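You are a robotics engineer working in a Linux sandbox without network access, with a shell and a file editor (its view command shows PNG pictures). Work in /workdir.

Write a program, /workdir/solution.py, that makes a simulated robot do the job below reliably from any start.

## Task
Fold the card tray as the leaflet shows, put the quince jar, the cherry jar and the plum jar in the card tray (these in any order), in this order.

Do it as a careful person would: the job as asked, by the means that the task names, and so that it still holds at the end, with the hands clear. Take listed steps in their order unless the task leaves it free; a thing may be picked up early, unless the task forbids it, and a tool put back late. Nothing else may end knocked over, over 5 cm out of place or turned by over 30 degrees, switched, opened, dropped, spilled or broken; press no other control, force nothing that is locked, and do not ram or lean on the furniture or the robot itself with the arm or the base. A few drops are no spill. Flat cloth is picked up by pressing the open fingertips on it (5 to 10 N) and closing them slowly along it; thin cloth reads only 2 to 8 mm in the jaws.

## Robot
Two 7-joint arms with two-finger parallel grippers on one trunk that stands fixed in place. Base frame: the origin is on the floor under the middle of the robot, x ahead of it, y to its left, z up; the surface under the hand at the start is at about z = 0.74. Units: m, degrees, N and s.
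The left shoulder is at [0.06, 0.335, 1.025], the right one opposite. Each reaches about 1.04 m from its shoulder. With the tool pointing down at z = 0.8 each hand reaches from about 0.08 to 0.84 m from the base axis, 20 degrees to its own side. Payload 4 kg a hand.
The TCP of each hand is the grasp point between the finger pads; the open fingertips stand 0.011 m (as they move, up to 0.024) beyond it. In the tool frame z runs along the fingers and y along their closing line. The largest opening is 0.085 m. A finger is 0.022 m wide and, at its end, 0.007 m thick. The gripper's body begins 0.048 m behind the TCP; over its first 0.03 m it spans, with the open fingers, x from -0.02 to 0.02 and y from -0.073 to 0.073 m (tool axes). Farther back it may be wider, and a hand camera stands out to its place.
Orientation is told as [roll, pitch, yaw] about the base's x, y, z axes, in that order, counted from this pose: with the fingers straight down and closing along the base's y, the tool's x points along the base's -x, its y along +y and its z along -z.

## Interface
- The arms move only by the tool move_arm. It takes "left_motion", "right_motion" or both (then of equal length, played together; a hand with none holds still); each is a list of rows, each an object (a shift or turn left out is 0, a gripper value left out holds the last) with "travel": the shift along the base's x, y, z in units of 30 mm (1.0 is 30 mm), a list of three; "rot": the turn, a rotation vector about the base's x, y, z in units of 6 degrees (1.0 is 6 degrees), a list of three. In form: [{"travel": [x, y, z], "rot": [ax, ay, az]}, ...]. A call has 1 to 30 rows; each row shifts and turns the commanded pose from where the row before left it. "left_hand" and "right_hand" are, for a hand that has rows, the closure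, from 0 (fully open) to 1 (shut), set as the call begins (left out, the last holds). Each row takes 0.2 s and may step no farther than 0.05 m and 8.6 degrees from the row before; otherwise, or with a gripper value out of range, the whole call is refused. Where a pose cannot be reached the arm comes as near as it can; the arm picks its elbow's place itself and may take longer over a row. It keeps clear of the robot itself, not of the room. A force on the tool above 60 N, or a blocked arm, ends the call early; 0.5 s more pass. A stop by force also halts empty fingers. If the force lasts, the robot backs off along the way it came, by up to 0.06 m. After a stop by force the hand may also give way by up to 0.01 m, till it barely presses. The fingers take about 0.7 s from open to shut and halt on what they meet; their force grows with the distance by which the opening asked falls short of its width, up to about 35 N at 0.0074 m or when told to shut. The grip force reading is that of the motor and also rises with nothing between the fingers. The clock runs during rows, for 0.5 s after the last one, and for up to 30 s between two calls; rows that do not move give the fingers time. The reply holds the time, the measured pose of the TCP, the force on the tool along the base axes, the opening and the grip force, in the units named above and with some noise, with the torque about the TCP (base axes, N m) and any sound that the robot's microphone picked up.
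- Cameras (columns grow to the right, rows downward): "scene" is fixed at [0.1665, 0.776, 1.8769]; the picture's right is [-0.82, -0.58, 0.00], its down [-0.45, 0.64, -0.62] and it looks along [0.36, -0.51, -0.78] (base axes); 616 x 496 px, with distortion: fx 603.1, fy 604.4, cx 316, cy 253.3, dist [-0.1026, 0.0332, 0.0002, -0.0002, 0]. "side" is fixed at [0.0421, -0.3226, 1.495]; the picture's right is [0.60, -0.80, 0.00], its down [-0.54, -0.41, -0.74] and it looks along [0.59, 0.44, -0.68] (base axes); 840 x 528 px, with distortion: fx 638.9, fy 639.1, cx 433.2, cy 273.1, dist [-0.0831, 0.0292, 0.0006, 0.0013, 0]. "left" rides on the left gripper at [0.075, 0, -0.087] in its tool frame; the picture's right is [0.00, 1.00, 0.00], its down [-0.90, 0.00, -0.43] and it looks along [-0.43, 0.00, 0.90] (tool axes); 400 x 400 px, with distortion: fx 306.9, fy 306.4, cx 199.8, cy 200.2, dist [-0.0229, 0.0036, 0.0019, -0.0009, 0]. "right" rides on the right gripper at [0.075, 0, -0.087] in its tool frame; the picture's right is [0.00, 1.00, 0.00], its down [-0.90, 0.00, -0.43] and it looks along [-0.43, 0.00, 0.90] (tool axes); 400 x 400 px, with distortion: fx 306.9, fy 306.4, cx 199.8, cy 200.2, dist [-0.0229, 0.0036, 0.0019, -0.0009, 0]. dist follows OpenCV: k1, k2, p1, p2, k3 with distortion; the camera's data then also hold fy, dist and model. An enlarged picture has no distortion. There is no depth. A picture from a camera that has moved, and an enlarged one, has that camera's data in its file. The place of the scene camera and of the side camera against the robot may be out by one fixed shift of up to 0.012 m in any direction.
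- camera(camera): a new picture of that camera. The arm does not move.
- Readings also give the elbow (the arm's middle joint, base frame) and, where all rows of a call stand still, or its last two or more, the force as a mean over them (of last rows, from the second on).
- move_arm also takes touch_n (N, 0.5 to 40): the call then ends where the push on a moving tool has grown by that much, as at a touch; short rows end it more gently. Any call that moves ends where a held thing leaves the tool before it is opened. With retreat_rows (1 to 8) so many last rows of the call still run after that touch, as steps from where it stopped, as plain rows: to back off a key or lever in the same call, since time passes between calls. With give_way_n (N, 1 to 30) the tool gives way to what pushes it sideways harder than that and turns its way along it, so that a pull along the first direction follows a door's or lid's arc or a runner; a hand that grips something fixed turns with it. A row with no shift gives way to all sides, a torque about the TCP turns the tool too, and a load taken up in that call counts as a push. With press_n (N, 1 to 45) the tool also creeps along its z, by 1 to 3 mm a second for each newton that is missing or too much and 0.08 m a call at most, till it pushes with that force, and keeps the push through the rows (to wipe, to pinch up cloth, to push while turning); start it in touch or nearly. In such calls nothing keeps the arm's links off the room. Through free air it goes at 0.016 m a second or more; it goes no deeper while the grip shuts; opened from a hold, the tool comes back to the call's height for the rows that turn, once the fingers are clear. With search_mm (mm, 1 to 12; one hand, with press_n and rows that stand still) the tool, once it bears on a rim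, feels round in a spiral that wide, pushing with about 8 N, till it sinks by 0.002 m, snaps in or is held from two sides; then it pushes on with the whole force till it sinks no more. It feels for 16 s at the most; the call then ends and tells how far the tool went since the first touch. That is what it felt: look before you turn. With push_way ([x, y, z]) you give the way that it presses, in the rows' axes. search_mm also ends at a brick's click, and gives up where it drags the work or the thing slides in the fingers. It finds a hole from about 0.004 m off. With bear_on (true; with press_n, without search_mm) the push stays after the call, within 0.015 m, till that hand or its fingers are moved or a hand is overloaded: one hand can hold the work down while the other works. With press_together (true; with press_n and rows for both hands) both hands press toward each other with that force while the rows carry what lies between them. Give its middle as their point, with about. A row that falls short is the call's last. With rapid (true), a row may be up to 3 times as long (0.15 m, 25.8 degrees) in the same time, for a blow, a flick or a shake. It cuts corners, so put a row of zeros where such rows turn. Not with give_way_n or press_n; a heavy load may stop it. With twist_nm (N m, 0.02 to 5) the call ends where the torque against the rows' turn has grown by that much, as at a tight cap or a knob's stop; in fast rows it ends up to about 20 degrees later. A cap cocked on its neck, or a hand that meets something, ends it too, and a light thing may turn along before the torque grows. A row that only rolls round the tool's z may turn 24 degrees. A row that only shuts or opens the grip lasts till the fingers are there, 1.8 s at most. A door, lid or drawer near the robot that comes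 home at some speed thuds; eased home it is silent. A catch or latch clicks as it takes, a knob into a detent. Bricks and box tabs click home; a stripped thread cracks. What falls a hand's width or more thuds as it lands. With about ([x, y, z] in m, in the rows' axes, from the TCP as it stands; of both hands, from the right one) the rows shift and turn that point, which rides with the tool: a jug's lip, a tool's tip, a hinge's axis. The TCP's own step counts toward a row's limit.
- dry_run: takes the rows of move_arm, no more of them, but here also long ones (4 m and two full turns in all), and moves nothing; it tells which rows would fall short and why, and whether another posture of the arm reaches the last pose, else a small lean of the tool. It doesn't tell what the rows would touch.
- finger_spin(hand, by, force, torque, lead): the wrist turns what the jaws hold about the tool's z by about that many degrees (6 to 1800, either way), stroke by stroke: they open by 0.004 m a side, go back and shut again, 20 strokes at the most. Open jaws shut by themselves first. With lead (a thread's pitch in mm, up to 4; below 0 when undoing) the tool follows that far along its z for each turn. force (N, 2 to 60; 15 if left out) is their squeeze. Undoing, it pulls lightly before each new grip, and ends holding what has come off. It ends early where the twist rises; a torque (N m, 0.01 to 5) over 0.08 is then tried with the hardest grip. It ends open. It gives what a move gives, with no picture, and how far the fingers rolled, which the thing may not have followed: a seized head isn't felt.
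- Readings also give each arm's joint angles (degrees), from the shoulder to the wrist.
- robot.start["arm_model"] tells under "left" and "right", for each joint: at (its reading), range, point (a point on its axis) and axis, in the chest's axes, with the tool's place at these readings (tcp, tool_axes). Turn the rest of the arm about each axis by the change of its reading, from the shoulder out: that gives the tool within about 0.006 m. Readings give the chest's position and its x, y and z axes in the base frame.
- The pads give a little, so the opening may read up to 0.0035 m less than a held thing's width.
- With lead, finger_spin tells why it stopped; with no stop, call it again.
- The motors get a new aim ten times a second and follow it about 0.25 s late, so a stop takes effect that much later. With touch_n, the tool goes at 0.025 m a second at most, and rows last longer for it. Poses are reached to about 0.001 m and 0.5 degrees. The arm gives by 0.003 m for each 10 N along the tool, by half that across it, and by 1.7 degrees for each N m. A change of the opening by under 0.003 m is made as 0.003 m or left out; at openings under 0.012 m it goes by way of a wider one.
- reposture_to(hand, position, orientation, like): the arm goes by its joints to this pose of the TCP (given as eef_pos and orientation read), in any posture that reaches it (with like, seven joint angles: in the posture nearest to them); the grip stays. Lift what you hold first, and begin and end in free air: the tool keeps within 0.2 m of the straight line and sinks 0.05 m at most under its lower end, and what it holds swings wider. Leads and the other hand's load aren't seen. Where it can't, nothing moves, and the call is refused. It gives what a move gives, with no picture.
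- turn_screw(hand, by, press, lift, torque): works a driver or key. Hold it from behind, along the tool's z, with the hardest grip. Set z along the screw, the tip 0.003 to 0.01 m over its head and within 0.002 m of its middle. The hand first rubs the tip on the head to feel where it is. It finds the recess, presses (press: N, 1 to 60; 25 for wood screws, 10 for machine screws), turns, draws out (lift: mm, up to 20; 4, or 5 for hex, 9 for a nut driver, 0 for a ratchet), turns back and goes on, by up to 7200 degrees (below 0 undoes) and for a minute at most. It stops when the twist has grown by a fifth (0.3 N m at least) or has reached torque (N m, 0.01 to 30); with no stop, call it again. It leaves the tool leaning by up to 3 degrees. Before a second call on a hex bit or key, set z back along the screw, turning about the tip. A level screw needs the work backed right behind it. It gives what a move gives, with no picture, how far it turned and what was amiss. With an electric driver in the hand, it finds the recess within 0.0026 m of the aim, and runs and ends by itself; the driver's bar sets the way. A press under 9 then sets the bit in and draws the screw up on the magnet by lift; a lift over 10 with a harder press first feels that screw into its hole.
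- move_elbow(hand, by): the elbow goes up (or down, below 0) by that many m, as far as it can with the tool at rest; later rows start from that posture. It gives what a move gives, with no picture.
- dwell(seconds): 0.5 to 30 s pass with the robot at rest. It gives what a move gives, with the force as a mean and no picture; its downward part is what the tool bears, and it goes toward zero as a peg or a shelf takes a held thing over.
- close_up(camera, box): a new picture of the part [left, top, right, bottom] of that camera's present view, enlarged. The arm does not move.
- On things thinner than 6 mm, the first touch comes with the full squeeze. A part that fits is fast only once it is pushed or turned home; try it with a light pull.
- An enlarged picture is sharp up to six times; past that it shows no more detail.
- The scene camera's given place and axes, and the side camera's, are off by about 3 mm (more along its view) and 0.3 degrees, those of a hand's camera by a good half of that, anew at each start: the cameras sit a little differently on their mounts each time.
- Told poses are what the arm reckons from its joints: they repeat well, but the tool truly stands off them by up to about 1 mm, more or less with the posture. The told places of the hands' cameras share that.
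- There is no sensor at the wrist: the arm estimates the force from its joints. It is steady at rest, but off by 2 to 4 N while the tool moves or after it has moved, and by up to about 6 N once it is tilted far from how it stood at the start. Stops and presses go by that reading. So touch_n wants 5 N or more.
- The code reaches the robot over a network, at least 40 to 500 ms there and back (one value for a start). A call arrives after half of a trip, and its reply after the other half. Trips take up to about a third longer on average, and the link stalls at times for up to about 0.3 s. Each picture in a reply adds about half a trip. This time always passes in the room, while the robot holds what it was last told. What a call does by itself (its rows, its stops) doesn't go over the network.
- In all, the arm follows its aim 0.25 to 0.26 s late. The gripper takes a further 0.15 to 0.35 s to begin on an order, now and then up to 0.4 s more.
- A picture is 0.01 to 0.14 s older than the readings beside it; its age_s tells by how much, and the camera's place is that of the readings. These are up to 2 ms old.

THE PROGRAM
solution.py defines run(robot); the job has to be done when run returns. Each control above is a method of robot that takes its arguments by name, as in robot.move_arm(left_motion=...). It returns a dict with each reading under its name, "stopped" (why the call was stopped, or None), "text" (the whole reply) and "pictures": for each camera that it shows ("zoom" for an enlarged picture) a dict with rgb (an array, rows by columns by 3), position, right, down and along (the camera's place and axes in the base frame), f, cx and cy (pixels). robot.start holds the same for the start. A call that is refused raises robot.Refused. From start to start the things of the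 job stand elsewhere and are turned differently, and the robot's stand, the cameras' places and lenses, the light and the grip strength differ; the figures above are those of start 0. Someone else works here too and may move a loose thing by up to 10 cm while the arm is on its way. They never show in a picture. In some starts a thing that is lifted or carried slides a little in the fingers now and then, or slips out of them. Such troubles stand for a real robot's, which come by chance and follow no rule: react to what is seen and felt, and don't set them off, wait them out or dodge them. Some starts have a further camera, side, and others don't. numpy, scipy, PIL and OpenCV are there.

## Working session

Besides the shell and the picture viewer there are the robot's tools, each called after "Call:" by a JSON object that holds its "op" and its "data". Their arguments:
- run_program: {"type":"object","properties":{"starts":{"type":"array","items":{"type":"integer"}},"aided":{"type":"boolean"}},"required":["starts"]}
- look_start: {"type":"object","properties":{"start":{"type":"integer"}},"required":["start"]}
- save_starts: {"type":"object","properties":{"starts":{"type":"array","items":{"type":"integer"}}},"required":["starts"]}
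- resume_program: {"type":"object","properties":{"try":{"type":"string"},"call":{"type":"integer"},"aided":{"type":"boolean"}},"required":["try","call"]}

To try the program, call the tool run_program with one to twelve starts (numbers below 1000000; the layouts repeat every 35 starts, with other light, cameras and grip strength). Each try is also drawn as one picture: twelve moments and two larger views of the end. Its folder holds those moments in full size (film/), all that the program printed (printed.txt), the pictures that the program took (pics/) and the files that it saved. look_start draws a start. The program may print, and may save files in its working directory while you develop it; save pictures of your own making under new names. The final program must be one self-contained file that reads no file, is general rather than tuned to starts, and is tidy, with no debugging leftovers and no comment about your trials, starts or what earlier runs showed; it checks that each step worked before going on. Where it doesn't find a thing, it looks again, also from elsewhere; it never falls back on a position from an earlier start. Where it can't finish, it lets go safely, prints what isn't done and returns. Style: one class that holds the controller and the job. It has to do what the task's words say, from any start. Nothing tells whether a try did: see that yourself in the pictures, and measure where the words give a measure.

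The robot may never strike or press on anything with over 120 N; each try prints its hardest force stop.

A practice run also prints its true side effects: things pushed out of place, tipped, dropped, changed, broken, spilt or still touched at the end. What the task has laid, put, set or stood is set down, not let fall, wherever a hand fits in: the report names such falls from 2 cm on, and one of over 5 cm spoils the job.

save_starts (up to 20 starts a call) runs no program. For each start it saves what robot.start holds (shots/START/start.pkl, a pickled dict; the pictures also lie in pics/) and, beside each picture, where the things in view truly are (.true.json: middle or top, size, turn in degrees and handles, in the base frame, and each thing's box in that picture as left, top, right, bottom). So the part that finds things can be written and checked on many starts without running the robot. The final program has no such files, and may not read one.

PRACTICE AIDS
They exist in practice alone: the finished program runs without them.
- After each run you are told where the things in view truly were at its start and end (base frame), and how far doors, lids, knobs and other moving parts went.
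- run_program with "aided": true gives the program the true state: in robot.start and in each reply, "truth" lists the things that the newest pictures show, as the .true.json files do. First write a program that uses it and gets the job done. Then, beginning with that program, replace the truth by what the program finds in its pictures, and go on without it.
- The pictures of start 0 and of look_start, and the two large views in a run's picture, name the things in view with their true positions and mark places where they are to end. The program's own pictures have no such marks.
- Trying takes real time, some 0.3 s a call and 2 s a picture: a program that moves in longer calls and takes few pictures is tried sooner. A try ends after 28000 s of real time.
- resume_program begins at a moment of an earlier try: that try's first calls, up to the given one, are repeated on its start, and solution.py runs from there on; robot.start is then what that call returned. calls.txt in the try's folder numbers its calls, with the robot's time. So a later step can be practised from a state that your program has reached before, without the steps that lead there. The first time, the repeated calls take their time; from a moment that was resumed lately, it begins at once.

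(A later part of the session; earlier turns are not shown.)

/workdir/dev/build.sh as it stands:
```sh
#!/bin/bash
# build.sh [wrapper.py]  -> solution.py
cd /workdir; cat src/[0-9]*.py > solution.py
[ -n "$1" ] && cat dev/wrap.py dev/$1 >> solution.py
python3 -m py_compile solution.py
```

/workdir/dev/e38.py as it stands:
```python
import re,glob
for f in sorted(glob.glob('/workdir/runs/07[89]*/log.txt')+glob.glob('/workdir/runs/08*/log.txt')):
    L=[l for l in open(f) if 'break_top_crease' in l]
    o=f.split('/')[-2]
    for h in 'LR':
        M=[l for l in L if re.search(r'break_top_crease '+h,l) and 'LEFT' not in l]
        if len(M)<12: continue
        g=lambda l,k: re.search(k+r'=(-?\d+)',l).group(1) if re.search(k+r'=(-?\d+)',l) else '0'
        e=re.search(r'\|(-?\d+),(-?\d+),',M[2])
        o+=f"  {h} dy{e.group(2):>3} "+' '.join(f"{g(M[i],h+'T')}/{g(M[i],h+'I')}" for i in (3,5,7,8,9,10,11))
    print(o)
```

Call:
{"op": "run_program", "data": {"starts": [76,79,80,81,82,83,84,85], "aided": true}}

```text
start 76: the program ran to its end; ended at 787 s after 390 calls; force stops 0; side effects: none; picture: runs/087_start76/film.png
truly, at the start (base frame, m): card tray middle [0.53, -0.079, 0.741], turned -95.0 degrees; quince jar middle [0.368, 0.153, 0.776], turned 95.0 degrees; card tray inside top [0.534, -0.079, 0.743], turned -95.0 degrees; cherry jar middle [0.365, -0.442, 0.776], turned 163.0 degrees; plum jar middle [0.649, -0.503, 0.776], turned -61.0 degrees; card tray left outer wall middle [0.544, 0.075, 0.741], turned to 0.0 degrees (shut 90.0, open 0.0); card tray left wall top middle [0.547, 0.11, 0.741], turned to 0.0 degrees (shut 90.0, open 0.0); card tray right inner wall middle [0.509, -0.302, 0.741], turned to 0.0 degrees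 (shut 90.0, open 0.0); card tray left back ear middle [0.64, 0.061, 0.741], turned to 0.0 degrees (shut 90.0, open 0.0); card tray left front ear middle [0.447, 0.079, 0.741], turned to 0.0 degrees (shut 90.0, open 0.0); card tray back wall middle [0.627, -0.088, 0.741], turned to 0.0 degrees (shut 90.0, open 0.0); card tray front wall middle [0.432, -0.07, 0.741], turned to 0.0 degrees (shut 90.0, open 0.0); card tray left inner wall middle [0.55, 0.144, 0.741], turned to 0.0 degrees (shut 90.0, open 0.0); card tray right wall top middle [0.512, -0.268, 0.741], turned to 0.0 degrees (shut 90.0, open 0.0); leaflet middle [0.834, -0.059, 0.873], turned -76.0 degrees; card tray right outer wall middle [0.515, -0.233, 0.741], turned to 0.0 degrees (shut 90.0, open 0.0)
truly, at the end (base frame, m): card tray middle [0.423, 0.071, 0.741], turned -92.0 degrees; quince jar middle [0.429, 0.141, 0.779], turned 123.0 degrees; card tray inside top [0.427, 0.071, 0.743], turned -92.0 degrees; cherry jar middle [0.425, 0.075, 0.779], turned 133.0 degrees; plum jar middle [0.423, 0.0, 0.779], turned -92.0 degrees; card tray right wall top middle [0.419, -0.049, 0.804], turned to 94.4 degrees (shut 90.0, open 0.0); card tray left wall top middle [0.427, 0.191, 0.804], turned to 93.8 degrees (shut 90.0, open 0.0); card tray right front ear middle [0.382, -0.048, 0.772], turned to 89.6 degrees (shut 90.0, open 0.0); card tray right outer wall middle [0.419, -0.053, 0.773], turned to 89.6 degrees (shut 90.0, open 0.0); card tray left front ear middle [0.39, 0.192, 0.772], turned to 89.6 degrees (shut 90.0, open 0.0); card tray left outer wall middle [0.427, 0.194, 0.773], turned to 89.6 degrees (shut 90.0, open 0.0); card tray right inner wall middle [0.419, -0.045, 0.773], turned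 to 84.9 degrees (shut 90.0, open 0.0); card tray left inner wall middle [0.427, 0.187, 0.773], turned to 85.5 degrees (shut 90.0, open 0.0); card tray right back ear middle [0.456, -0.05, 0.772], turned to 89.6 degrees (shut 90.0, open 0.0); card tray left back ear middle [0.464, 0.19, 0.772], turned to 89.6 degrees (shut 90.0, open 0.0); card tray front wall middle [0.356, 0.073, 0.773], turned to 89.4 degrees (shut 90.0, open 0.0)
truly, parts that move: card tray left outer wall turns from 90 (shut) to 0 (open) degrees: 0 at the start, 0 to 92.7 on the way, 89.6 at the end; card tray left wall top turns from 90 (shut) to 0 (open) degrees: 0 at the start, 0 to 98.7 on the way, 93.8 at the end; card tray right inner wall turns from 90 (shut) to 0 (open) degrees: 0 at the start, 0 to 108.7 on the way, 84.9 at the end; card tray left back ear turns from 90 (shut) to 0 (open) degrees: 0 at the start, -0.1 to 131.3 on the way, 89.6 at the end; card tray left front ear turns from 90 (shut) to 0 (open) degrees: 0 at the start, -1.1 to 129.7 on the way, 89.6 at the end; card tray back wall turns from 90 (shut) to 0 (open) degrees: 0 at the start, 0 to 133.9 on the way, 89.4 at the end; card tray front wall turns from 90 (shut) to 0 (open) degrees: 0 at the start, 0 to 134.8 on the way, 89.4 at the end; card tray left inner wall turns from 90 (shut) to 0 (open) degrees: 0 at the start, 0 to 105.1 on the way, 85.5 at the end

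start 79: the program ran to its end; ended at 843 s after 426 calls; force stops 0; side effects: none; picture: runs/087_start79/film.png
truly, at the start (base frame, m): card tray middle [0.622, 0.092, 0.741], turned -108.0 degrees; quince jar middle [0.669, 0.456, 0.776], turned 87.0 degrees; card tray inside top [0.626, 0.091, 0.743], turned -108.0 degrees; cherry jar middle [0.49, -0.27, 0.776], turned -136.0 degrees; plum jar middle [0.621, -0.299, 0.776], turned -156.0 degrees; card tray left front ear middle [0.575, 0.265, 0.741], turned to 0.0 degrees (shut 90.0, open 0.0); card tray front wall middle [0.528, 0.122, 0.741], turned to 0.0 degrees (shut 90.0, open 0.0); card tray right inner wall middle [0.554, -0.121, 0.741], turned to 0.0 degrees (shut 90.0, open 0.0); card tray right front ear middle [0.484, -0.021, 0.741], turned to 0.0 degrees (shut 90.0, open 0.0); card tray right wall top middle [0.564, -0.088, 0.741], turned to 0.0 degrees (shut 90.0, open 0.0); card tray left outer wall middle [0.669, 0.24, 0.741], turned to 0.0 degrees (shut 90.0, open 0.0); card tray left wall top middle [0.68, 0.273, 0.741], turned to 0.0 degrees (shut 90.0, open 0.0); card tray right outer wall middle [0.575, -0.055, 0.741], turned to 0.0 degrees (shut 90.0, open 0.0); card tray left inner wall middle [0.69, 0.306, 0.741], turned to 0.0 degrees (shut 90.0, open 0.0); card tray right back ear middle [0.669, -0.08, 0.741], turned to 0.0 degrees (shut 90.0, open 0.0); card tray left back ear middle [0.76, 0.206, 0.741], turned to 0.0 degrees (shut 90.0, open 0.0)
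truly, at the end (base frame, m): card tray middle [0.523, 0.07, 0.741], turned -90.0 degrees; quince jar middle [0.527, 0.14, 0.779], turned 117.0 degrees; card tray inside top [0.527, 0.07, 0.743], turned -90.0 degrees; cherry jar middle [0.526, -0.002, 0.779], turned -169.0 degrees; plum jar middle [0.524, 0.068, 0.779], turned 172.0 degrees; card tray right wall top middle [0.522, -0.05, 0.804], turned to 93.7 degrees (shut 90.0, open 0.0); card tray left wall top middle [0.524, 0.19, 0.804], turned to 94.1 degrees (shut 90.0, open 0.0); card tray right front ear middle [0.486, -0.05, 0.772], turned to 89.6 degrees (shut 90.0, open 0.0); card tray right outer wall middle [0.522, -0.054, 0.773], turned to 89.6 degrees (shut 90.0, open 0.0); card tray left front ear middle [0.488, 0.19, 0.772], turned to 89.6 degrees (shut 90.0, open 0.0); card tray left outer wall middle [0.524, 0.193, 0.773], turned to 89.6 degrees (shut 90.0, open 0.0); card tray right inner wall middle [0.522, -0.047, 0.773], turned to 85.6 degrees (shut 90.0, open 0.0); card tray left inner wall middle [0.524, 0.186, 0.773], turned to 85.3 degrees (shut 90.0, open 0.0); card tray right back ear middle [0.559, -0.051, 0.772], turned to 89.6 degrees (shut 90.0, open 0.0); card tray left back ear middle [0.561, 0.19, 0.772], turned to 89.6 degrees (shut 90.0, open 0.0); card tray front wall middle [0.457, 0.07, 0.773], turned to 89.9 degrees (shut 90.0, open 0.0)
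truly, parts that move: card tray left front ear turns from 90 (shut) to 0 (open) degrees: 0 at the start, -0.2 to 128.9 on the way, 89.6 at the end; card tray front wall turns from 90 (shut) to 0 (open) degrees: 0 at the start, 0 to 134.2 on the way, 89.9 at the end; card tray right inner wall turns from 90 (shut) to 0 (open) degrees: 0 at the start, 0 to 110.1 on the way, 85.6 at the end; card tray right front ear turns from 90 (shut) to 0 (open) degrees: 0 at the start, -0.2 to 129.3 on the way, 89.6 at the end; card tray right wall top turns from 90 (shut) to 0 (open) degrees: 0 at the start, -0.5 to 99.2 on the way, 93.7 at the end; card tray left outer wall turns from 90 (shut) to 0 (open) degrees: 0 at the start, 0 to 91.6 on the way, 89.6 at the end; card tray left wall top turns from 90 (shut) to 0 (open) degrees: 0 at the start, -0.3 to 99 on the way, 94.1 at the end; card tray right outer wall turns from 90 (shut) to 0 (open) degrees: 0 at the start, 0 to 91.4 on the way, 89.6 at the end
Could not put the plum jar in the tray a move was stopped: stopped in row 5 (right hand): the held thing left the tool; the commanded pose is now the measured one

start 80: the program ran to its end; ended at 799 s after 390 calls; force stops 0; side effects: none; picture: runs/087_start80/film.png
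truly, at the start (base frame, m): card tray middle [0.519, -0.106, 0.741], turned 90.0 degrees; quince jar middle [0.461, 0.215, 0.776], turned 122.0 degrees; card tray inside top [0.515, -0.106, 0.743], turned 90.0 degrees; cherry jar middle [0.374, -0.47, 0.776], turned -150.0 degrees; plum jar middle [0.59, -0.494, 0.776], turned -117.0 degrees; card tray right back ear middle [0.421, 0.044, 0.741], turned to 0.0 degrees (shut 90.0, open 0.0); card tray back wall middle [0.42, -0.106, 0.741], turned to 0.0 degrees (shut 90.0, open 0.0); card tray right outer wall middle [0.518, 0.049, 0.741], turned to 0.0 degrees (shut 90.0, open 0.0); card tray right wall top middle [0.518, 0.084, 0.741], turned to 0.0 degrees (shut 90.0, open 0.0); card tray right inner wall middle [0.517, 0.118, 0.741], turned to 0.0 degrees (shut 90.0, open 0.0); card tray right front ear middle [0.615, 0.045, 0.741], turned to 0.0 degrees (shut 90.0, open 0.0); card tray left back ear middle [0.423, -0.256, 0.741], turned to 0.0 degrees (shut 90.0, open 0.0); card tray front wall middle [0.617, -0.105, 0.741], turned to 0.0 degrees (shut 90.0, open 0.0); card tray left inner wall middle [0.52, -0.33, 0.741], turned to 0.0 degrees (shut 90.0, open 0.0); card tray left outer wall middle [0.519, -0.261, 0.741], turned to 0.0 degrees (shut 90.0, open 0.0); card tray left wall top middle [0.519, -0.296, 0.741], turned to 0.0 degrees (shut 90.0, open 0.0)
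truly, at the end (base frame, m): card tray middle [0.421, 0.072, 0.741], turned 91.0 degrees; quince jar middle [0.421, 0.145, 0.779], turned 153.0 degrees; card tray inside top [0.417, 0.072, 0.743], turned 91.0 degrees; cherry jar middle [0.424, 0.071, 0.779], turned -179.0 degrees; plum jar middle [0.424, -0.002, 0.779], turned -146.0 degrees; card tray left wall top middle [0.423, -0.048, 0.804], turned to 91.8 degrees (shut 90.0, open 0.0); card tray right wall top middle [0.419, 0.192, 0.804], turned to 94.4 degrees (shut 90.0, open 0.0); card tray left back ear middle [0.386, -0.049, 0.772], turned to 89.6 degrees (shut 90.0, open 0.0); card tray left outer wall middle [0.423, -0.051, 0.773], turned to 89.6 degrees (shut 90.0, open 0.0); card tray right back ear middle [0.382, 0.192, 0.772], turned to 89.6 degrees (shut 90.0, open 0.0); card tray right outer wall middle [0.419, 0.196, 0.773], turned to 89.6 degrees (shut 90.0, open 0.0); card tray left inner wall middle [0.423, -0.044, 0.773], turned to 87.6 degrees (shut 90.0, open 0.0); card tray right inner wall middle [0.419, 0.188, 0.773], turned to 84.9 degrees (shut 90.0, open 0.0); card tray left front ear middle [0.46, -0.047, 0.772], turned to 89.6 degrees (shut 90.0, open 0.0); card tray right front ear middle [0.456, 0.193, 0.772], turned to 89.6 degrees (shut 90.0, open 0.0); card tray back wall middle [0.354, 0.071, 0.773], turned to 89.3 degrees (shut 90.0, open 0.0)
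truly, parts that move: card tray right back ear turns from 90 (shut) to 0 (open) degrees: 0 at the start, 0 to 129.5 on the way, 89.6 at the end; card tray back wall turns from 90 (shut) to 0 (open) degrees: 0 at the start, 0 to 133.1 on the way, 89.3 at the end; card tray right outer wall turns from 90 (shut) to 0 (open) degrees: 0 at the start, 0 to 91.5 on the way, 89.6 at the end; card tray right wall top turns from 90 (shut) to 0 (open) degrees: 0 at the start, -0.4 to 99 on the way, 94.4 at the end; card tray right inner wall turns from 90 (shut) to 0 (open) degrees: 0 at the start, 0 to 103.2 on the way, 84.9 at the end; card tray right front ear turns from 90 (shut) to 0 (open) degrees: 0 at the start, -1.1 to 128.2 on the way, 89.6 at the end; card tray left back ear turns from 90 (shut) to 0 (open) degrees: 0 at the start, 0 to 129 on the way, 89.6 at the end; card tray front wall turns from 90 (shut) to 0 (open) degrees: 0 at the start, 0 to 134.8 on the way, 89.6 at the end

start 81: the program ran to its end; ended at 824 s after 415 calls; force stops 0; side effects: none; picture: runs/087_start81/film.png
truly, at the start (base frame, m): card tray middle [0.547, 0.136, 0.741], turned -96.0 degrees; quince jar middle [0.464, 0.39, 0.776], turned -156.0 degrees; card tray inside top [0.551, 0.135, 0.743], turned -96.0 degrees; cherry jar middle [0.504, -0.244, 0.776], turned 6.0 degrees; plum jar middle [0.418, -0.217, 0.776], turned 141.0 degrees; card tray right inner wall middle [0.525, -0.087, 0.741], turned to 0.0 degrees (shut 90.0, open 0.0); card tray left front ear middle [0.465, 0.294, 0.741], turned to 0.0 degrees (shut 90.0, open 0.0); card tray front wall middle [0.449, 0.145, 0.741], turned to 0.0 degrees (shut 90.0, open 0.0); card tray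 left outer wall middle [0.562, 0.29, 0.741], turned to 0.0 degrees (shut 90.0, open 0.0); card tray right wall top middle [0.529, -0.053, 0.741], turned to 0.0 degrees (shut 90.0, open 0.0); card tray left wall top middle [0.565, 0.325, 0.741], turned to 0.0 degrees (shut 90.0, open 0.0); card tray right outer wall middle [0.532, -0.019, 0.741], turned to 0.0 degrees (shut 90.0, open 0.0); card tray left inner wall middle [0.569, 0.359, 0.741], turned to 0.0 degrees (shut 90.0, open 0.0); card tray right back ear middle [0.629, -0.023, 0.741], turned to 0.0 degrees (shut 90.0, open 0.0); card tray left back ear middle [0.658, 0.276, 0.741], turned to 0.0 degrees (shut 90.0, open 0.0); card tray right front ear middle [0.436, -0.004, 0.741], turned to 0.0 degrees (shut 90.0, open 0.0)
truly, at the end (base frame, m): card tray middle [0.476, 0.065, 0.741], turned -92.0 degrees; quince jar middle [0.482, 0.133, 0.779], turned -127.0 degrees; card tray inside top [0.48, 0.065, 0.743], turned -92.0 degrees; cherry jar middle [0.478, 0.066, 0.779], turned -26.0 degrees; plum jar middle [0.477, -0.005, 0.779], turned 109.0 degrees; card tray left wall top middle [0.481, 0.185, 0.804], turned to 94.8 degrees (shut 90.0, open 0.0); card tray right wall top middle [0.472, -0.055, 0.804], turned to 92.5 degrees (shut 90.0, open 0.0); card tray left front ear middle [0.444, 0.187, 0.772], turned to 89.6 degrees (shut 90.0, open 0.0); card tray left outer wall middle [0.481, 0.189, 0.773], turned to 89.6 degrees (shut 90.0, open 0.0); card tray right front ear middle [0.435, -0.054, 0.772], turned to 89.6 degrees (shut 90.0, open 0.0); card tray right outer wall middle [0.472, -0.058, 0.773], turned to 89.6 degrees (shut 90.0, open 0.0); card tray left inner wall middle [0.481, 0.182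, 0.773], turned to 84.6 degrees (shut 90.0, open 0.0); card tray right inner wall middle [0.472, -0.051, 0.773], turned to 86.9 degrees (shut 90.0, open 0.0); card tray left back ear middle [0.518, 0.184, 0.772], turned to 89.6 degrees (shut 90.0, open 0.0); card tray right back ear middle [0.509, -0.056, 0.772], turned to 89.6 degrees (shut 90.0, open 0.0); card tray front wall middle [0.41, 0.068, 0.773], turned to 89.4 degrees (shut 90.0, open 0.0)
truly, parts that move: card tray right inner wall turns from 90 (shut) to 0 (open) degrees: 0 at the start, 0 to 102.8 on the way, 86.9 at the end; card tray left front ear turns from 90 (shut) to 0 (open) degrees: 0 at the start, 0 to 129.5 on the way, 89.6 at the end; card tray front wall turns from 90 (shut) to 0 (open) degrees: 0 at the start, 0 to 134 on the way, 89.4 at the end; card tray left outer wall turns from 90 (shut) to 0 (open) degrees: 0 at the start, 0 to 91.5 on the way, 89.6 at the end; card tray right wall top turns from 90 (shut) to 0 (open) degrees: 0 at the start, 0 to 98.6 on the way, 92.5 at the end; card tray left wall top turns from 90 (shut) to 0 (open) degrees: 0 at the start, 0 to 98.8 on the way, 94.8 at the end; card tray right outer wall turns from 90 (shut) to 0 (open) degrees: 0 at the start, 0 to 91.5 on the way, 89.6 at the end; card tray left inner wall turns from 90 (shut) to 0 (open) degrees: 0 at the start, 0 to 98.9 on the way, 84.6 at the end

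start 82: the program ran to its end; ended at 933 s after 419 calls; force stops 0; side effects: none; picture: runs/087_start82/film.png
truly, at the start (base frame, m): card tray middle [0.58, -0.169, 0.741], turned 75.0 degrees; quince jar middle [0.474, 0.207, 0.776], turned -112.0 degrees; card tray inside top [0.576, -0.168, 0.743], turned 75.0 degrees; cherry jar middle [0.749, -0.393, 0.776], turned 162.0 degrees; plum jar middle [0.606, -0.43, 0.776], turned 92.0 degrees; card tray left inner wall middle [0.524, -0.386, 0.741], turned to 0.0 degrees (shut 90.0, open 0.0); card tray left wall top middle [0.532, -0.353, 0.741], turned to 0.0 degrees (shut 90.0, open 0.0); card tray right back ear middle [0.524, 0.0, 0.741], turned to 0.0 degrees (shut 90.0, open 0.0); card tray left outer wall middle [0.541, -0.319, 0.741], turned to 0.0 degrees (shut 90.0, open 0.0); card tray left front ear middle [0.636, -0.338, 0.741], turned to 0.0 degrees (shut 90.0, open 0.0); card tray right wall top middle [0.628, 0.015, 0.741], turned to 0.0 degrees (shut 90.0, open 0.0); card tray right inner wall middle [0.636, 0.048, 0.741], turned to 0.0 degrees (shut 90.0, open 0.0); card tray right outer wall middle [0.619, -0.019, 0.741], turned to 0.0 degrees (shut 90.0, open 0.0); card tray left back ear middle [0.449, -0.29, 0.741], turned to 0.0 degrees (shut 90.0, open 0.0); card tray back wall middle [0.485, -0.144, 0.741], turned to 0.0 degrees (shut 90.0, open 0.0); card tray right front ear middle [0.711, -0.048, 0.741], turned to 0.0 degrees (shut 90.0, open 0.0)
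truly, at the end (base frame, m): card tray middle [0.52, 0.066, 0.741], turned 89.0 degrees; quince jar middle [0.522, 0.135, 0.779], turned -82.0 degrees; card tray inside top [0.516, 0.066, 0.743], turned 89.0 degrees; cherry jar middle [0.522, 0.068, 0.779], turned 132.0 degrees; plum jar middle [0.522, -0.004, 0.779], turned 62.0 degrees; card tray right wall top middle [0.522, 0.186, 0.804], turned to 93.3 degrees (shut 90.0, open 0.0); card tray left wall top middle [0.518, -0.054, 0.804], turned to 90.4 degrees (shut 90.0, open 0.0); card tray right back ear middle [0.485, 0.187, 0.772], turned to 89.6 degrees (shut 90.0, open 0.0); card tray right outer wall middle [0.522, 0.19, 0.773], turned to 89.6 degrees (shut 90.0, open 0.0); card tray left back ear middle [0.481, -0.053, 0.772], turned to 89.6 degrees (shut 90.0, open 0.0); card tray left outer wall middle [0.518, -0.057, 0.773], turned to 89.6 degrees (shut 90.0, open 0.0); card tray right inner wall middle [0.522, 0.182, 0.773], turned to 86.0 degrees (shut 90.0, open 0.0); card tray left inner wall middle [0.518, -0.05, 0.773], turned to 88.9 degrees (shut 90.0, open 0.0); card tray right front ear middle [0.559, 0.186, 0.772], turned to 89.6 degrees (shut 90.0, open 0.0); card tray left front ear middle [0.555, -0.055, 0.772], turned to 89.6 degrees (shut 90.0, open 0.0); card tray back wall middle [0.453, 0.067, 0.773], turned to 89.4 degrees (shut 90.0, open 0.0)
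truly, parts that move: card tray left inner wall turns from 90 (shut) to 0 (open) degrees: 0 at the start, 0 to 108.3 on the way, 88.9 at the end; card tray left wall top turns from 90 (shut) to 0 (open) degrees: 0 at the start, -0.6 to 98.3 on the way, 90.4 at the end; card tray right back ear turns from 90 (shut) to 0 (open) degrees: 0 at the start, -0.8 to 129.3 on the way, 89.6 at the end; card tray left outer wall turns from 90 (shut) to 0 (open) degrees: 0 at the start, 0 to 91.2 on the way, 89.6 at the end; card tray left front ear turns from 90 (shut) to 0 (open) degrees: 0 at the start, -0.1 to 130.4 on the way, 89.6 at the end; card tray right wall top turns from 90 (shut) to 0 (open) degrees: 0 at the start, 0 to 99.3 on the way, 93.3 at the end; card tray right inner wall turns from 90 (shut) to 0 (open) degrees: 0 at the start, 0 to 110.5 on the way, 86 at the end; card tray right outer wall turns from 90 (shut) to 0 (open) degrees: 0 at the start, 0 to 91.7 on the way, 89.6 at the end

start 83: the program ran to its end; ended at 834 s after 403 calls; force stops 0; side effects: none; picture: runs/087_start83/film.png
truly, at the start (base frame, m): card tray middle [0.592, -0.007, 0.741], turned -80.0 degrees; quince jar middle [0.536, 0.417, 0.776], turned 20.0 degrees; card tray inside top [0.596, -0.006, 0.743], turned -80.0 degrees; cherry jar middle [0.605, -0.337, 0.776], turned -116.0 degrees; plum jar middle [0.489, -0.294, 0.776], turned -55.0 degrees; card tray left wall top middle [0.558, 0.18, 0.741], turned to 0.0 degrees (shut 90.0, open 0.0); card tray left outer wall middle [0.564, 0.146, 0.741], turned to 0.0 degrees (shut 90.0, open 0.0); card tray left inner wall middle [0.552, 0.214, 0.741], turned to 0.0 degrees (shut 90.0,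 open 0.0); card tray left front ear middle [0.47, 0.123, 0.741], turned to 0.0 degrees (shut 90.0, open 0.0); card tray left back ear middle [0.66, 0.158, 0.741], turned to 0.0 degrees (shut 90.0, open 0.0); card tray front wall middle [0.495, -0.024, 0.741], turned to 0.0 degrees (shut 90.0, open 0.0); card tray right front ear middle [0.523, -0.171, 0.741], turned to 0.0 degrees (shut 90.0, open 0.0); card tray back wall middle [0.688, 0.011, 0.741], turned to 0.0 degrees (shut 90.0, open 0.0); card tray right inner wall middle [0.632, -0.227, 0.741], turned to 0.0 degrees (shut 90.0, open 0.0); card tray right wall top middle [0.626, -0.193, 0.741], turned to 0.0 degrees (shut 90.0, open 0.0); card tray right outer wall middle [0.619, -0.159, 0.741], turned to 0.0 degrees (shut 90.0, open 0.0)
truly, at the end (base frame, m): card tray middle [0.521, 0.068, 0.741], turned -89.0 degrees; quince jar middle [0.521, 0.138, 0.779], turned 51.0 degrees; card tray inside top [0.525, 0.068, 0.743], turned -89.0 degrees; cherry jar middle [0.522, 0.069, 0.779], turned -145.0 degrees; plum jar middle [0.525, -0.003, 0.779], turned -83.0 degrees; card tray right wall top middle [0.524, -0.052, 0.804], turned to 94.6 degrees (shut 90.0, open 0.0); card tray left wall top middle [0.518, 0.189, 0.804], turned to 94.1 degrees (shut 90.0, open 0.0); card tray right front ear middle [0.487, -0.053, 0.772], turned to 89.6 degrees (shut 90.0, open 0.0); card tray left front ear middle [0.482, 0.188, 0.772], turned to 89.6 degrees (shut 90.0, open 0.0); card tray right outer wall middle [0.524, -0.055, 0.773], turned to 89.6 degrees (shut 90.0, open 0.0); card tray left outer wall middle [0.518, 0.192, 0.773], turned to 89.6 degrees (shut 90.0, open 0.0); card tray right inner wall middle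 [0.524, -0.048, 0.773], turned to 84.7 degrees (shut 90.0, open 0.0); card tray left inner wall middle [0.519, 0.185, 0.773], turned to 85.3 degrees (shut 90.0, open 0.0); card tray left back ear middle [0.555, 0.189, 0.772], turned to 89.6 degrees (shut 90.0, open 0.0); card tray right back ear middle [0.561, -0.051, 0.772], turned to 89.6 degrees (shut 90.0, open 0.0); card tray front wall middle [0.454, 0.067, 0.773], turned to 89.3 degrees (shut 90.0, open 0.0)
truly, parts that move: card tray left wall top turns from 90 (shut) to 0 (open) degrees: 0 at the start, -0.4 to 98.4 on the way, 94.1 at the end; card tray left outer wall turns from 90 (shut) to 0 (open) degrees: 0 at the start, 0 to 91.2 on the way, 89.6 at the end; card tray left inner wall turns from 90 (shut) to 0 (open) degrees: 0 at the start, 0 to 100.2 on the way, 85.3 at the end; card tray left front ear turns from 90 (shut) to 0 (open) degrees: 0 at the start, 0 to 129.5 on the way, 89.6 at the end; card tray left back ear turns from 90 (shut) to 0 (open) degrees: 0 at the start, -1.7 to 131.5 on the way, 89.6 at the end; card tray front wall turns from 90 (shut) to 0 (open) degrees: 0 at the start, 0 to 133.8 on the way, 89.3 at the end; card tray right front ear turns from 90 (shut) to 0 (open) degrees: 0 at the start, 0 to 129.9 on the way, 89.6 at the end; card tray back wall turns from 90 (shut) to 0 (open) degrees: 0 at the start, 0 to 135.2 on the way, 89.3 at the end

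start 84: the program ran to its end; ended at 811 s after 401 calls; force stops 0; side effects: none; picture: runs/087_start84/film.png
truly, at the start (base frame, m): card tray middle [0.657, 0.016, 0.741], turned 96.0 degrees; quince jar middle [0.601, 0.426, 0.776], turned 69.0 degrees; card tray inside top [0.653, 0.016, 0.743], turned 96.0 degrees; cherry jar middle [0.496, -0.256, 0.776], turned -39.0 degrees; plum jar middle [0.584, -0.45, 0.776], turned 144.0 degrees; card tray right back ear middle [0.546, 0.156, 0.741], turned to 0.0 degrees (shut 90.0, open 0.0); card tray right inner wall middle [0.635, 0.239, 0.741], turned to 0.0 degrees (shut 90.0, open 0.0); card tray right wall top middle [0.638, 0.205, 0.741], turned to 0.0 degrees (shut 90.0, open 0.0); card tray right outer wall middle [0.642, 0.171, 0.741], turned to 0.0 degrees (shut 90.0, open 0.0); card tray left back ear middle [0.576, -0.142, 0.741], turned to 0.0 degrees (shut 90.0, open 0.0); card tray back wall middle [0.56, 0.006, 0.741], turned to 0.0 degrees (shut 90.0, open 0.0); card tray right front ear middle [0.738, 0.175, 0.741], turned to 0.0 degrees (shut 90.0, open 0.0); card tray left outer wall middle [0.673, -0.138, 0.741], turned to 0.0 degrees (shut 90.0, open 0.0); card tray left wall top middle [0.676, -0.173, 0.741], turned to 0.0 degrees (shut 90.0, open 0.0); card tray left inner wall middle [0.68, -0.207, 0.741], turned to 0.0 degrees (shut 90.0, open 0.0); card tray front wall middle [0.755, 0.026, 0.741], turned to 0.0 degrees (shut 90.0, open 0.0)
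truly, at the end (base frame, m): card tray middle [0.52, 0.065, 0.741], turned 91.0 degrees; quince jar middle [0.519, 0.135, 0.779], turned 108.0 degrees; card tray inside top [0.516, 0.065, 0.743], turned 91.0 degrees; cherry jar middle [0.522, 0.067, 0.779], turned -68.0 degrees; plum jar middle [0.524, -0.005, 0.779], turned 115.0 degrees; card tray left wall top middle [0.523, -0.055, 0.804], turned to 92.5 degrees (shut 90.0, open 0.0); card tray right wall top middle [0.518, 0.186, 0.804], turned to 94.8 degrees (shut 90.0, open 0.0); card tray right back ear middle [0.481, 0.185, 0.772], turned to 89.6 degrees (shut 90.0, open 0.0); card tray left back ear middle [0.486, -0.055, 0.772], turned to 89.6 degrees (shut 90.0, open 0.0); card tray left outer wall middle [0.523, -0.058, 0.773], turned to 89.6 degrees (shut 90.0, open 0.0); card tray right outer wall middle [0.518, 0.189, 0.773], turned to 89.6 degrees (shut 90.0, open 0.0); card tray left inner wall middle [0.523, -0.051, 0.773], turned to 86.8 degrees (shut 90.0, open 0.0); card tray right inner wall middle [0.518, 0.182, 0.773], turned to 84.6 degrees (shut 90.0, open 0.0); card tray left front ear middle [0.56, -0.054, 0.772], turned to 89.6 degrees (shut 90.0, open 0.0); card tray right front ear middle [0.555, 0.186, 0.772], turned to 89.6 degrees (shut 90.0, open 0.0); card tray back wall middle [0.454, 0.064, 0.773], turned to 89.3 degrees (shut 90.0, open 0.0)
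truly, parts that move: card tray right back ear turns from 90 (shut) to 0 (open) degrees: 0 at the start, 0 to 129.7 on the way, 89.6 at the end; card tray right inner wall turns from 90 (shut) to 0 (open) degrees: 0 at the start, 0 to 98.9 on the way, 84.6 at the end; card tray right wall top turns from 90 (shut) to 0 (open) degrees: 0 at the start, -0.4 to 98.5 on the way, 94.8 at the end; card tray right outer wall turns from 90 (shut) to 0 (open) degrees: 0 at the start, 0 to 90.9 on the way, 89.6 at the end; card tray left back ear turns from 90 (shut) to 0 (open) degrees: 0 at the start, 0 to 128 on the way, 89.6 at the end; card tray back wall turns from 90 (shut) to 0 (open) degrees: 0 at the start, 0 to 134 on the way, 89.3 at the end; card tray right front ear turns from 90 (shut) to 0 (open) degrees: 0 at the start, -0.3 to 130.5 on the way, 89.6 at the end; card tray left outer wall turns from 90 (shut) to 0 (open) degrees: 0 at the start, 0 to 91.1 on the way, 89.6 at the end

start 85: the program ran to its end; ended at 831 s after 415 calls; force stops 0; side effects: none; picture: runs/087_start85/film.png
truly, at the start (base frame, m): card tray middle [0.538, -0.032, 0.741], turned -115.0 degrees; quince jar middle [0.563, 0.27, 0.776], turned 52.0 degrees; card tray inside top [0.542, -0.033, 0.743], turned -115.0 degrees; cherry jar middle [0.371, -0.285, 0.776], turned 103.0 degrees; plum jar middle [0.727, -0.324, 0.776], turned 29.0 degrees; card tray right back ear middle [0.563, -0.208, 0.741], turned to 0.0 degrees (shut 90.0, open 0.0); card tray right inner wall middle [0.444, -0.235, 0.741], turned to 0.0 degrees (shut 90.0, open 0.0); card tray right wall top middle [0.458, -0.204, 0.741], turned to 0.0 degrees (shut 90.0, open 0.0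); card tray right outer wall middle [0.473, -0.172, 0.741], turned to 0.0 degrees (shut 90.0, open 0.0); card tray left front ear middle [0.513, 0.145, 0.741], turned to 0.0 degrees (shut 90.0, open 0.0); card tray front wall middle [0.449, 0.01, 0.741], turned to 0.0 degrees (shut 90.0, open 0.0); card tray right front ear middle [0.387, -0.127, 0.741], turned to 0.0 degrees (shut 90.0, open 0.0); card tray left outer wall middle [0.603, 0.109, 0.741], turned to 0.0 degrees (shut 90.0, open 0.0); card tray left wall top middle [0.618, 0.141, 0.741], turned to 0.0 degrees (shut 90.0, open 0.0); card tray left inner wall middle [0.632, 0.172, 0.741], turned to 0.0 degrees (shut 90.0, open 0.0); card tray back wall middle [0.627, -0.073, 0.741], turned to 0.0 degrees (shut 90.0, open 0.0)
truly, at the end (base frame, m): card tray middle [0.416, 0.068, 0.741], turned -91.0 degrees; quince jar middle [0.418, 0.137, 0.779], turned 81.0 degrees; card tray inside top [0.42, 0.068, 0.743], turned -91.0 degrees; cherry jar middle [0.419, -0.002, 0.779], turned 72.0 degrees; plum jar middle [0.419, 0.067, 0.779], turned -1.0 degrees; card tray right wall top middle [0.415, -0.053, 0.804], turned to 90.9 degrees (shut 90.0, open 0.0); card tray left wall top middle [0.418, 0.188, 0.804], turned to 93.7 degrees (shut 90.0, open 0.0); card tray left front ear middle [0.381, 0.188, 0.772], turned to 89.6 degrees (shut 90.0, open 0.0); card tray right front ear middle [0.378, -0.052, 0.772], turned to 89.6 degrees (shut 90.0, open 0.0); card tray right outer wall middle [0.415, -0.056, 0.773], turned to 89.6 degrees (shut 90.0, open 0.0); card tray left outer wall middle [0.418, 0.191, 0.773], turned to 89.6 degrees (shut 90.0, open 0.0); card tray right inner wall middle [0.415, -0.049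, 0.773], turned to 88.4 degrees (shut 90.0, open 0.0); card tray left inner wall middle [0.418, 0.184, 0.773], turned to 85.6 degrees (shut 90.0, open 0.0); card tray right back ear middle [0.452, -0.053, 0.772], turned to 89.6 degrees (shut 90.0, open 0.0); card tray left back ear middle [0.455, 0.187, 0.772], turned to 89.6 degrees (shut 90.0, open 0.0); card tray front wall middle [0.35, 0.068, 0.773], turned to 89.3 degrees (shut 90.0, open 0.0)
truly, parts that move: card tray right back ear turns from 90 (shut) to 0 (open) degrees: 0 at the start, -0.1 to 130.8 on the way, 89.6 at the end; card tray right inner wall turns from 90 (shut) to 0 (open) degrees: 0 at the start, 0 to 108.3 on the way, 88.4 at the end; card tray right wall top turns from 90 (shut) to 0 (open) degrees: 0 at the start, -0.3 to 98.7 on the way, 90.9 at the end; card tray right outer wall turns from 90 (shut) to 0 (open) degrees: 0 at the start, 0 to 91.3 on the way, 89.6 at the end; card tray left front ear turns from 90 (shut) to 0 (open) degrees: 0 at the start, 0 to 128.3 on the way, 89.6 at the end; card tray front wall turns from 90 (shut) to 0 (open) degrees: 0 at the start, 0 to 133.8 on the way, 89.3 at the end; card tray right front ear turns from 90 (shut) to 0 (open) degrees: 0 at the start, 0 to 128.5 on the way, 89.6 at the end; card tray left outer wall turns from 90 (shut) to 0 (open) degrees: 0 at the start, 0 to 92.1 on the way, 89.6 at the end
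```

```bash
cd /workdir; python3 dev/e38.py | tail -12; grep -E "^(FAIL|MOVED)|FIT False" runs/087*/log.txt | cut -c1-250; grep -n -B6 -A8 "^FAIL" runs/087_start79/log.txt | cut -c1-260
```

```text
083_start76
084_start76
085_start76
086_start76
087_start76  L dy -0 11/35 24/43 42/43 60/36 81/29 89/25 49/24  R dy  0 11/38 24/44 43/44 58/38 80/31 90/28 50/26
087_start79  L dy -1 10/37 20/45 40/45 64/33 89/27 90/24 51/24  R dy -1 13/38 31/43 49/42 65/33 92/28 93/28 52/25
087_start80  L dy -1 10/36 23/42 43/42 67/32 90/26 91/22 51/23  R dy -2 12/38 34/42 54/38 66/32 92/28 98/27 55/25
087_start81  L dy  1 10/38 22/47 44/46 62/37 89/30 90/27 51/26  R dy  1 12/35 27/40 46/40 58/35 79/28 93/24 52/24
087_start82  L dy -0 12/35 24/41 49/39 66/30 92/26 93/24 52/23  R dy  0 11/37 27/44 47/42 63/34 86/29 92/27 52/26
087_start83  L dy -0 10/37 22/46 42/46 60/36 88/29 90/25 50/25  R dy -1 12/39 30/43 52/40 64/33 94/29 98/28 56/26
087_start84  L dy  0 10/37 20/46 41/46 61/36 88/30 89/26 50/25  R dy  1 10/36 24/44 42/44 55/38 79/30 91/25 51/25
087_start85  L dy  0 10/36 23/44 45/43 63/33 85/28 90/24 50/23  R dy  1 11/37 28/42 46/42 61/34 82/29 92/25 51/25
runs/087_start79/log.txt:FAIL 354 put the plum jar in the tray a move was stopped: stopped in row 5 (right hand): the held thing left the tool; the commanded pose is now the measured one
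runs/087_start84/log.txt:MOVED 205 quince jar [0.601, 0.426, 0.776] [0.644, 0.382, 0.776] 69.0 77.0
318-[346] rise R(-0,-118.8,130.0) F(1,-2,0)  NW=90 FW=90 LNE=90 LFE=90? RNE=90 RFE=90 LO=90 LT=94 LI=85 RO=90 RT=94 RI=86 |-3,-2,1 a0 
319-[347] near_jar R(100,-368.4,126.5) F(-0,-2,1) w85  NW=90 FW=90 LNE=90 LFE=90 RNE=90? RFE=90 LO=90 LT=94 LI=85 RO=90 RT=94 RI=86 |-3,-2,1 a0 
320-[349] near_jar R(99,-368.1,85.6) F(-0,-1,0) w85  NW=90 FW=90? LNE=90 LFE=90 RNE=90 RFE=90 LO=90 LT=94 LI=85 RO=90 RT=94 RI=86 |-3,-2,1 a0 
321-[351] near_jar R(99,-368.3,35.5) F(-1,-1,-1) w85  NW=90 FW=90? LNE=90 LFE=90 RNE=90 RFE=90 LO=90 LT=94 LI=85 RO=90 RT=94 RI=86 |-3,-2,1 a0 
322-[353] grip R(99,-368.4,27.0) F(-1,-1,-0) w54  NW=90 FW=90? LNE=90 LFE=90 RNE=90 RFE=90 LO=90 LT=94 LI=85 RO=90 RT=94 RI=86 |-3,-2,1 a0 
323-[354] load_jar R(99,-368.4,104.2) F(0,-1,-1) w6  NW=90 FW=90 LNE=90 LFE=90 RNE=90? RFE=90 LO=90 LT=94 LI=85 RO=90 RT=94 RI=86 |-3,-2,1 a0 row 5 (right hand): LEFT
324:FAIL 354 put the plum jar in the tray a move was stopped: stopped in row 5 (right hand): the held thing left the tool; the commanded pose is now the measured one
325-[355] stand_by L(-40,220.0,170.3) F(1,1,-0)  NW=90 FW=90 LNE=90 LFE=90 RNE=90? RFE=90 LO=90 LT=94 LI=85 RO=90 RT=94 RI=86 |-3,-2,1 a0 
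326-[356] rise R(99,-368.4,150.0) F(0,-1,1)  NW=90 FW=90 LNE=90 LFE=90 RNE=90? RFE=90 LO=90 LT=94 LI=85 RO=90 RT=94 RI=86 |-3,-2,1 a0 
327-[357] stand_by R(-40,-220.6,170.5) F(-1,-2,-1)  NW=90 FW=90? LNE=90 LFE=90 RNE=90 RFE=90 LO=90 LT=94 LI=85 RO=90 RT=94 RI=86 |-3,-2,1 a0 
328-STEP 357 t=728/1697 look the table over edge 399.0 q[667.7 456.1] c[ 489  -359.7] p[ 623.7 -296.6]
329-[358] rise R(-40,-219.8,240.4) F(0,-2,-1)  NW=90 FW=90? LNE=90 LFE=90 RNE=90 RFE=90 LO=90 LT=94 LI=85 RO=90 RT=94 RI=86 |-3,-2,1 a0 
330-[360] rise L(-41,219.7,240.3) F(1,1,-1)  NW=90 FW=90 LNE=90 LFE=90 RNE=90 RFE=90? LO=90 LT=94 LI=85 RO=90 RT=94 RI=86 |-3,-2,1 a0 
331-[362] survey L(-137,97.5,320.3) F(-2,2,1) R(-136,-242.3,319.7) F(1,-1,-1)  NW=90 FW=90? LNE=90 LFE=90 RNE=90 RFE=90 LO=90 LT=94 LI=85 RO=90 RT=94 RI=86 |-3,-2,1 a0 
332-[365] survey L(63,97.8,320.8) F(-0,1,2) R(64,-241.3,320.1) F(-1,-1,-1)  NW=90? FW=90 LNE=90 LFE=90 RNE=90 RFE=90 LO=90 LT=94 LI=85 RO=90 RT=94 RI=86 |-3,-2,1 a0 
```

```bash
cd /workdir; dev/build.sh; python3 - <<'E'
import re,ast
s=open('solution.py').read(); t=ast.parse(s)
for n in ast.walk(t):
    if isinstance(n,ast.FunctionDef) and len(re.findall(r'\b'+n.name+r'\b',s))<2: print('unused fn',n.name)
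for n in t.body:
    if isinstance(n,ast.Assign):
        for x in ast.walk(n.targets[0]):
            if isinstance(x,ast.Name) and len(re.findall(r'\b'+x.id+r'\b',s))<2: print('unused const',x.id)
for a in set(re.findall(r'self\.(\w+)',s)):
    if len(re.findall(r'\b'+a+r'\b',s))<2: print('attr',a)
for f in ast.walk(t):
    if isinstance(f,ast.FunctionDef):
        st={x.id for x in ast.walk(f) if isinstance(x,ast.Name) and isinstance(x.ctx,ast.Store)}|{a.arg for a in f.args.args}
        ld={x.id for x in ast.walk(f) if isinstance(x,ast.Name) and isinstance(x.ctx,ast.Load)}
        u=st-ld-{'_','self'}
        if u: print(f.name,u)
for i,l in enumerate(s.split('\n'),1):
    if len(l)>120: print(i,len(l),l.strip()[:150])
print(re.findall(r'truth|open\(|pickle|start \d',s))
E
```

```text
unused fn __init__
unused fn fingertip
take_posture {'rotation'}
227 123 lens = np.array([[picture["f"], 0, picture["cx"]], [0, picture.get("fy", picture["f"]), picture["cy"]], [0, 0, 1]])
250 122 rim = place + (JAR_RADIUS + (30 if name in self.fallen else 4)) * np.transpose(cos_sin(np.arange(0, 360, 30)))
309 124 chain = [(1, INNER_CREASE, ("inner", hand)), (1, TOP_CREASE, ("top", hand)), (1, OUTER_CREASE, ("outer", hand))]
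401 127 change = -np.linalg.solve(slopes @ slopes.T + np.diag(weights), slopes @ error + weights * (values - expected))
419 121 differ = (abs(drawn - view["card"]) * view["known"] > 0.6) & joined & (ndimage.maximum_filter(drawn, 61) > 0)
463 126 bent = {name: (max(before[name] - 28, 0), before[name] + 28) for name in self.free_creases() if abs(before[name]) > 5}
466 123 for ranges, lost in ((changed, False), ({**bent, **changed}, False), (changed, True), ({**bent, **changed}, True)):
556 130 matches.append((score.max(), heading, place + offsets[40:-40, 40:-40][np.unravel_index(score.argmax(), score.shape)]))
673 123 return self.tip_at(point, axes @ turn("x", -side * lean) @ turn("z", side * yaw) @ TOOL_DOWN, width, side * offset)
738 124 return {hand: self.loaded(hand, self.upright(hand, *self.notch(hand, frame, gap), height, 45 + side * frame[2]),
786 122 self.go(hand, *map(arc, np.r_[np.linspace(0, 15, 11), np.linspace(17, 48, 14), np.linspace(48, 20, 15)]), step=10)
869 126 self.go(hand, self.finger_edge(hand, along + 5, 150, 20), self.finger_edge(hand, along + 5, max(height + 25, 85), 35))
870 121 self.descend(hand, self.finger_edge(hand, along + 5, height + 25, 35), self.finger_edge(hand, along, height, 35))
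937 122 sweep = (182, 68, 30), (168, 48, 30), (152, 51, 30), (138, 53, 30), (123, 54, 30), (121.5, 51, 20), (121.5, 45, 0)
965 123 gaps = self.outside(places) * np.sign(self.outside(side_of)) if self.locked else np.full(places.shape[:-1], np.inf)
968 123 gaps = np.minimum(gaps, np.linalg.norm(places - there, axis=-1) - JAR_RADIUS - 15 * (other in self.fallen))
975 121 return min(self.room_at(outline).min() - 10, self.gap_at(low, name, tcp[:2]).min() - 5 + (FULL_OPEN - width) / 2,
1154 123 merit = min(self.grasp_margin(hand, name, tcp, rotation, width), 8) + 0.1 * (width - size - abs(shift))
1330 131 key=lambda name: (self.outside(self.jars[name]) > 0, name not in self.fallen, abs(self.free_berth(name))))
[]
```

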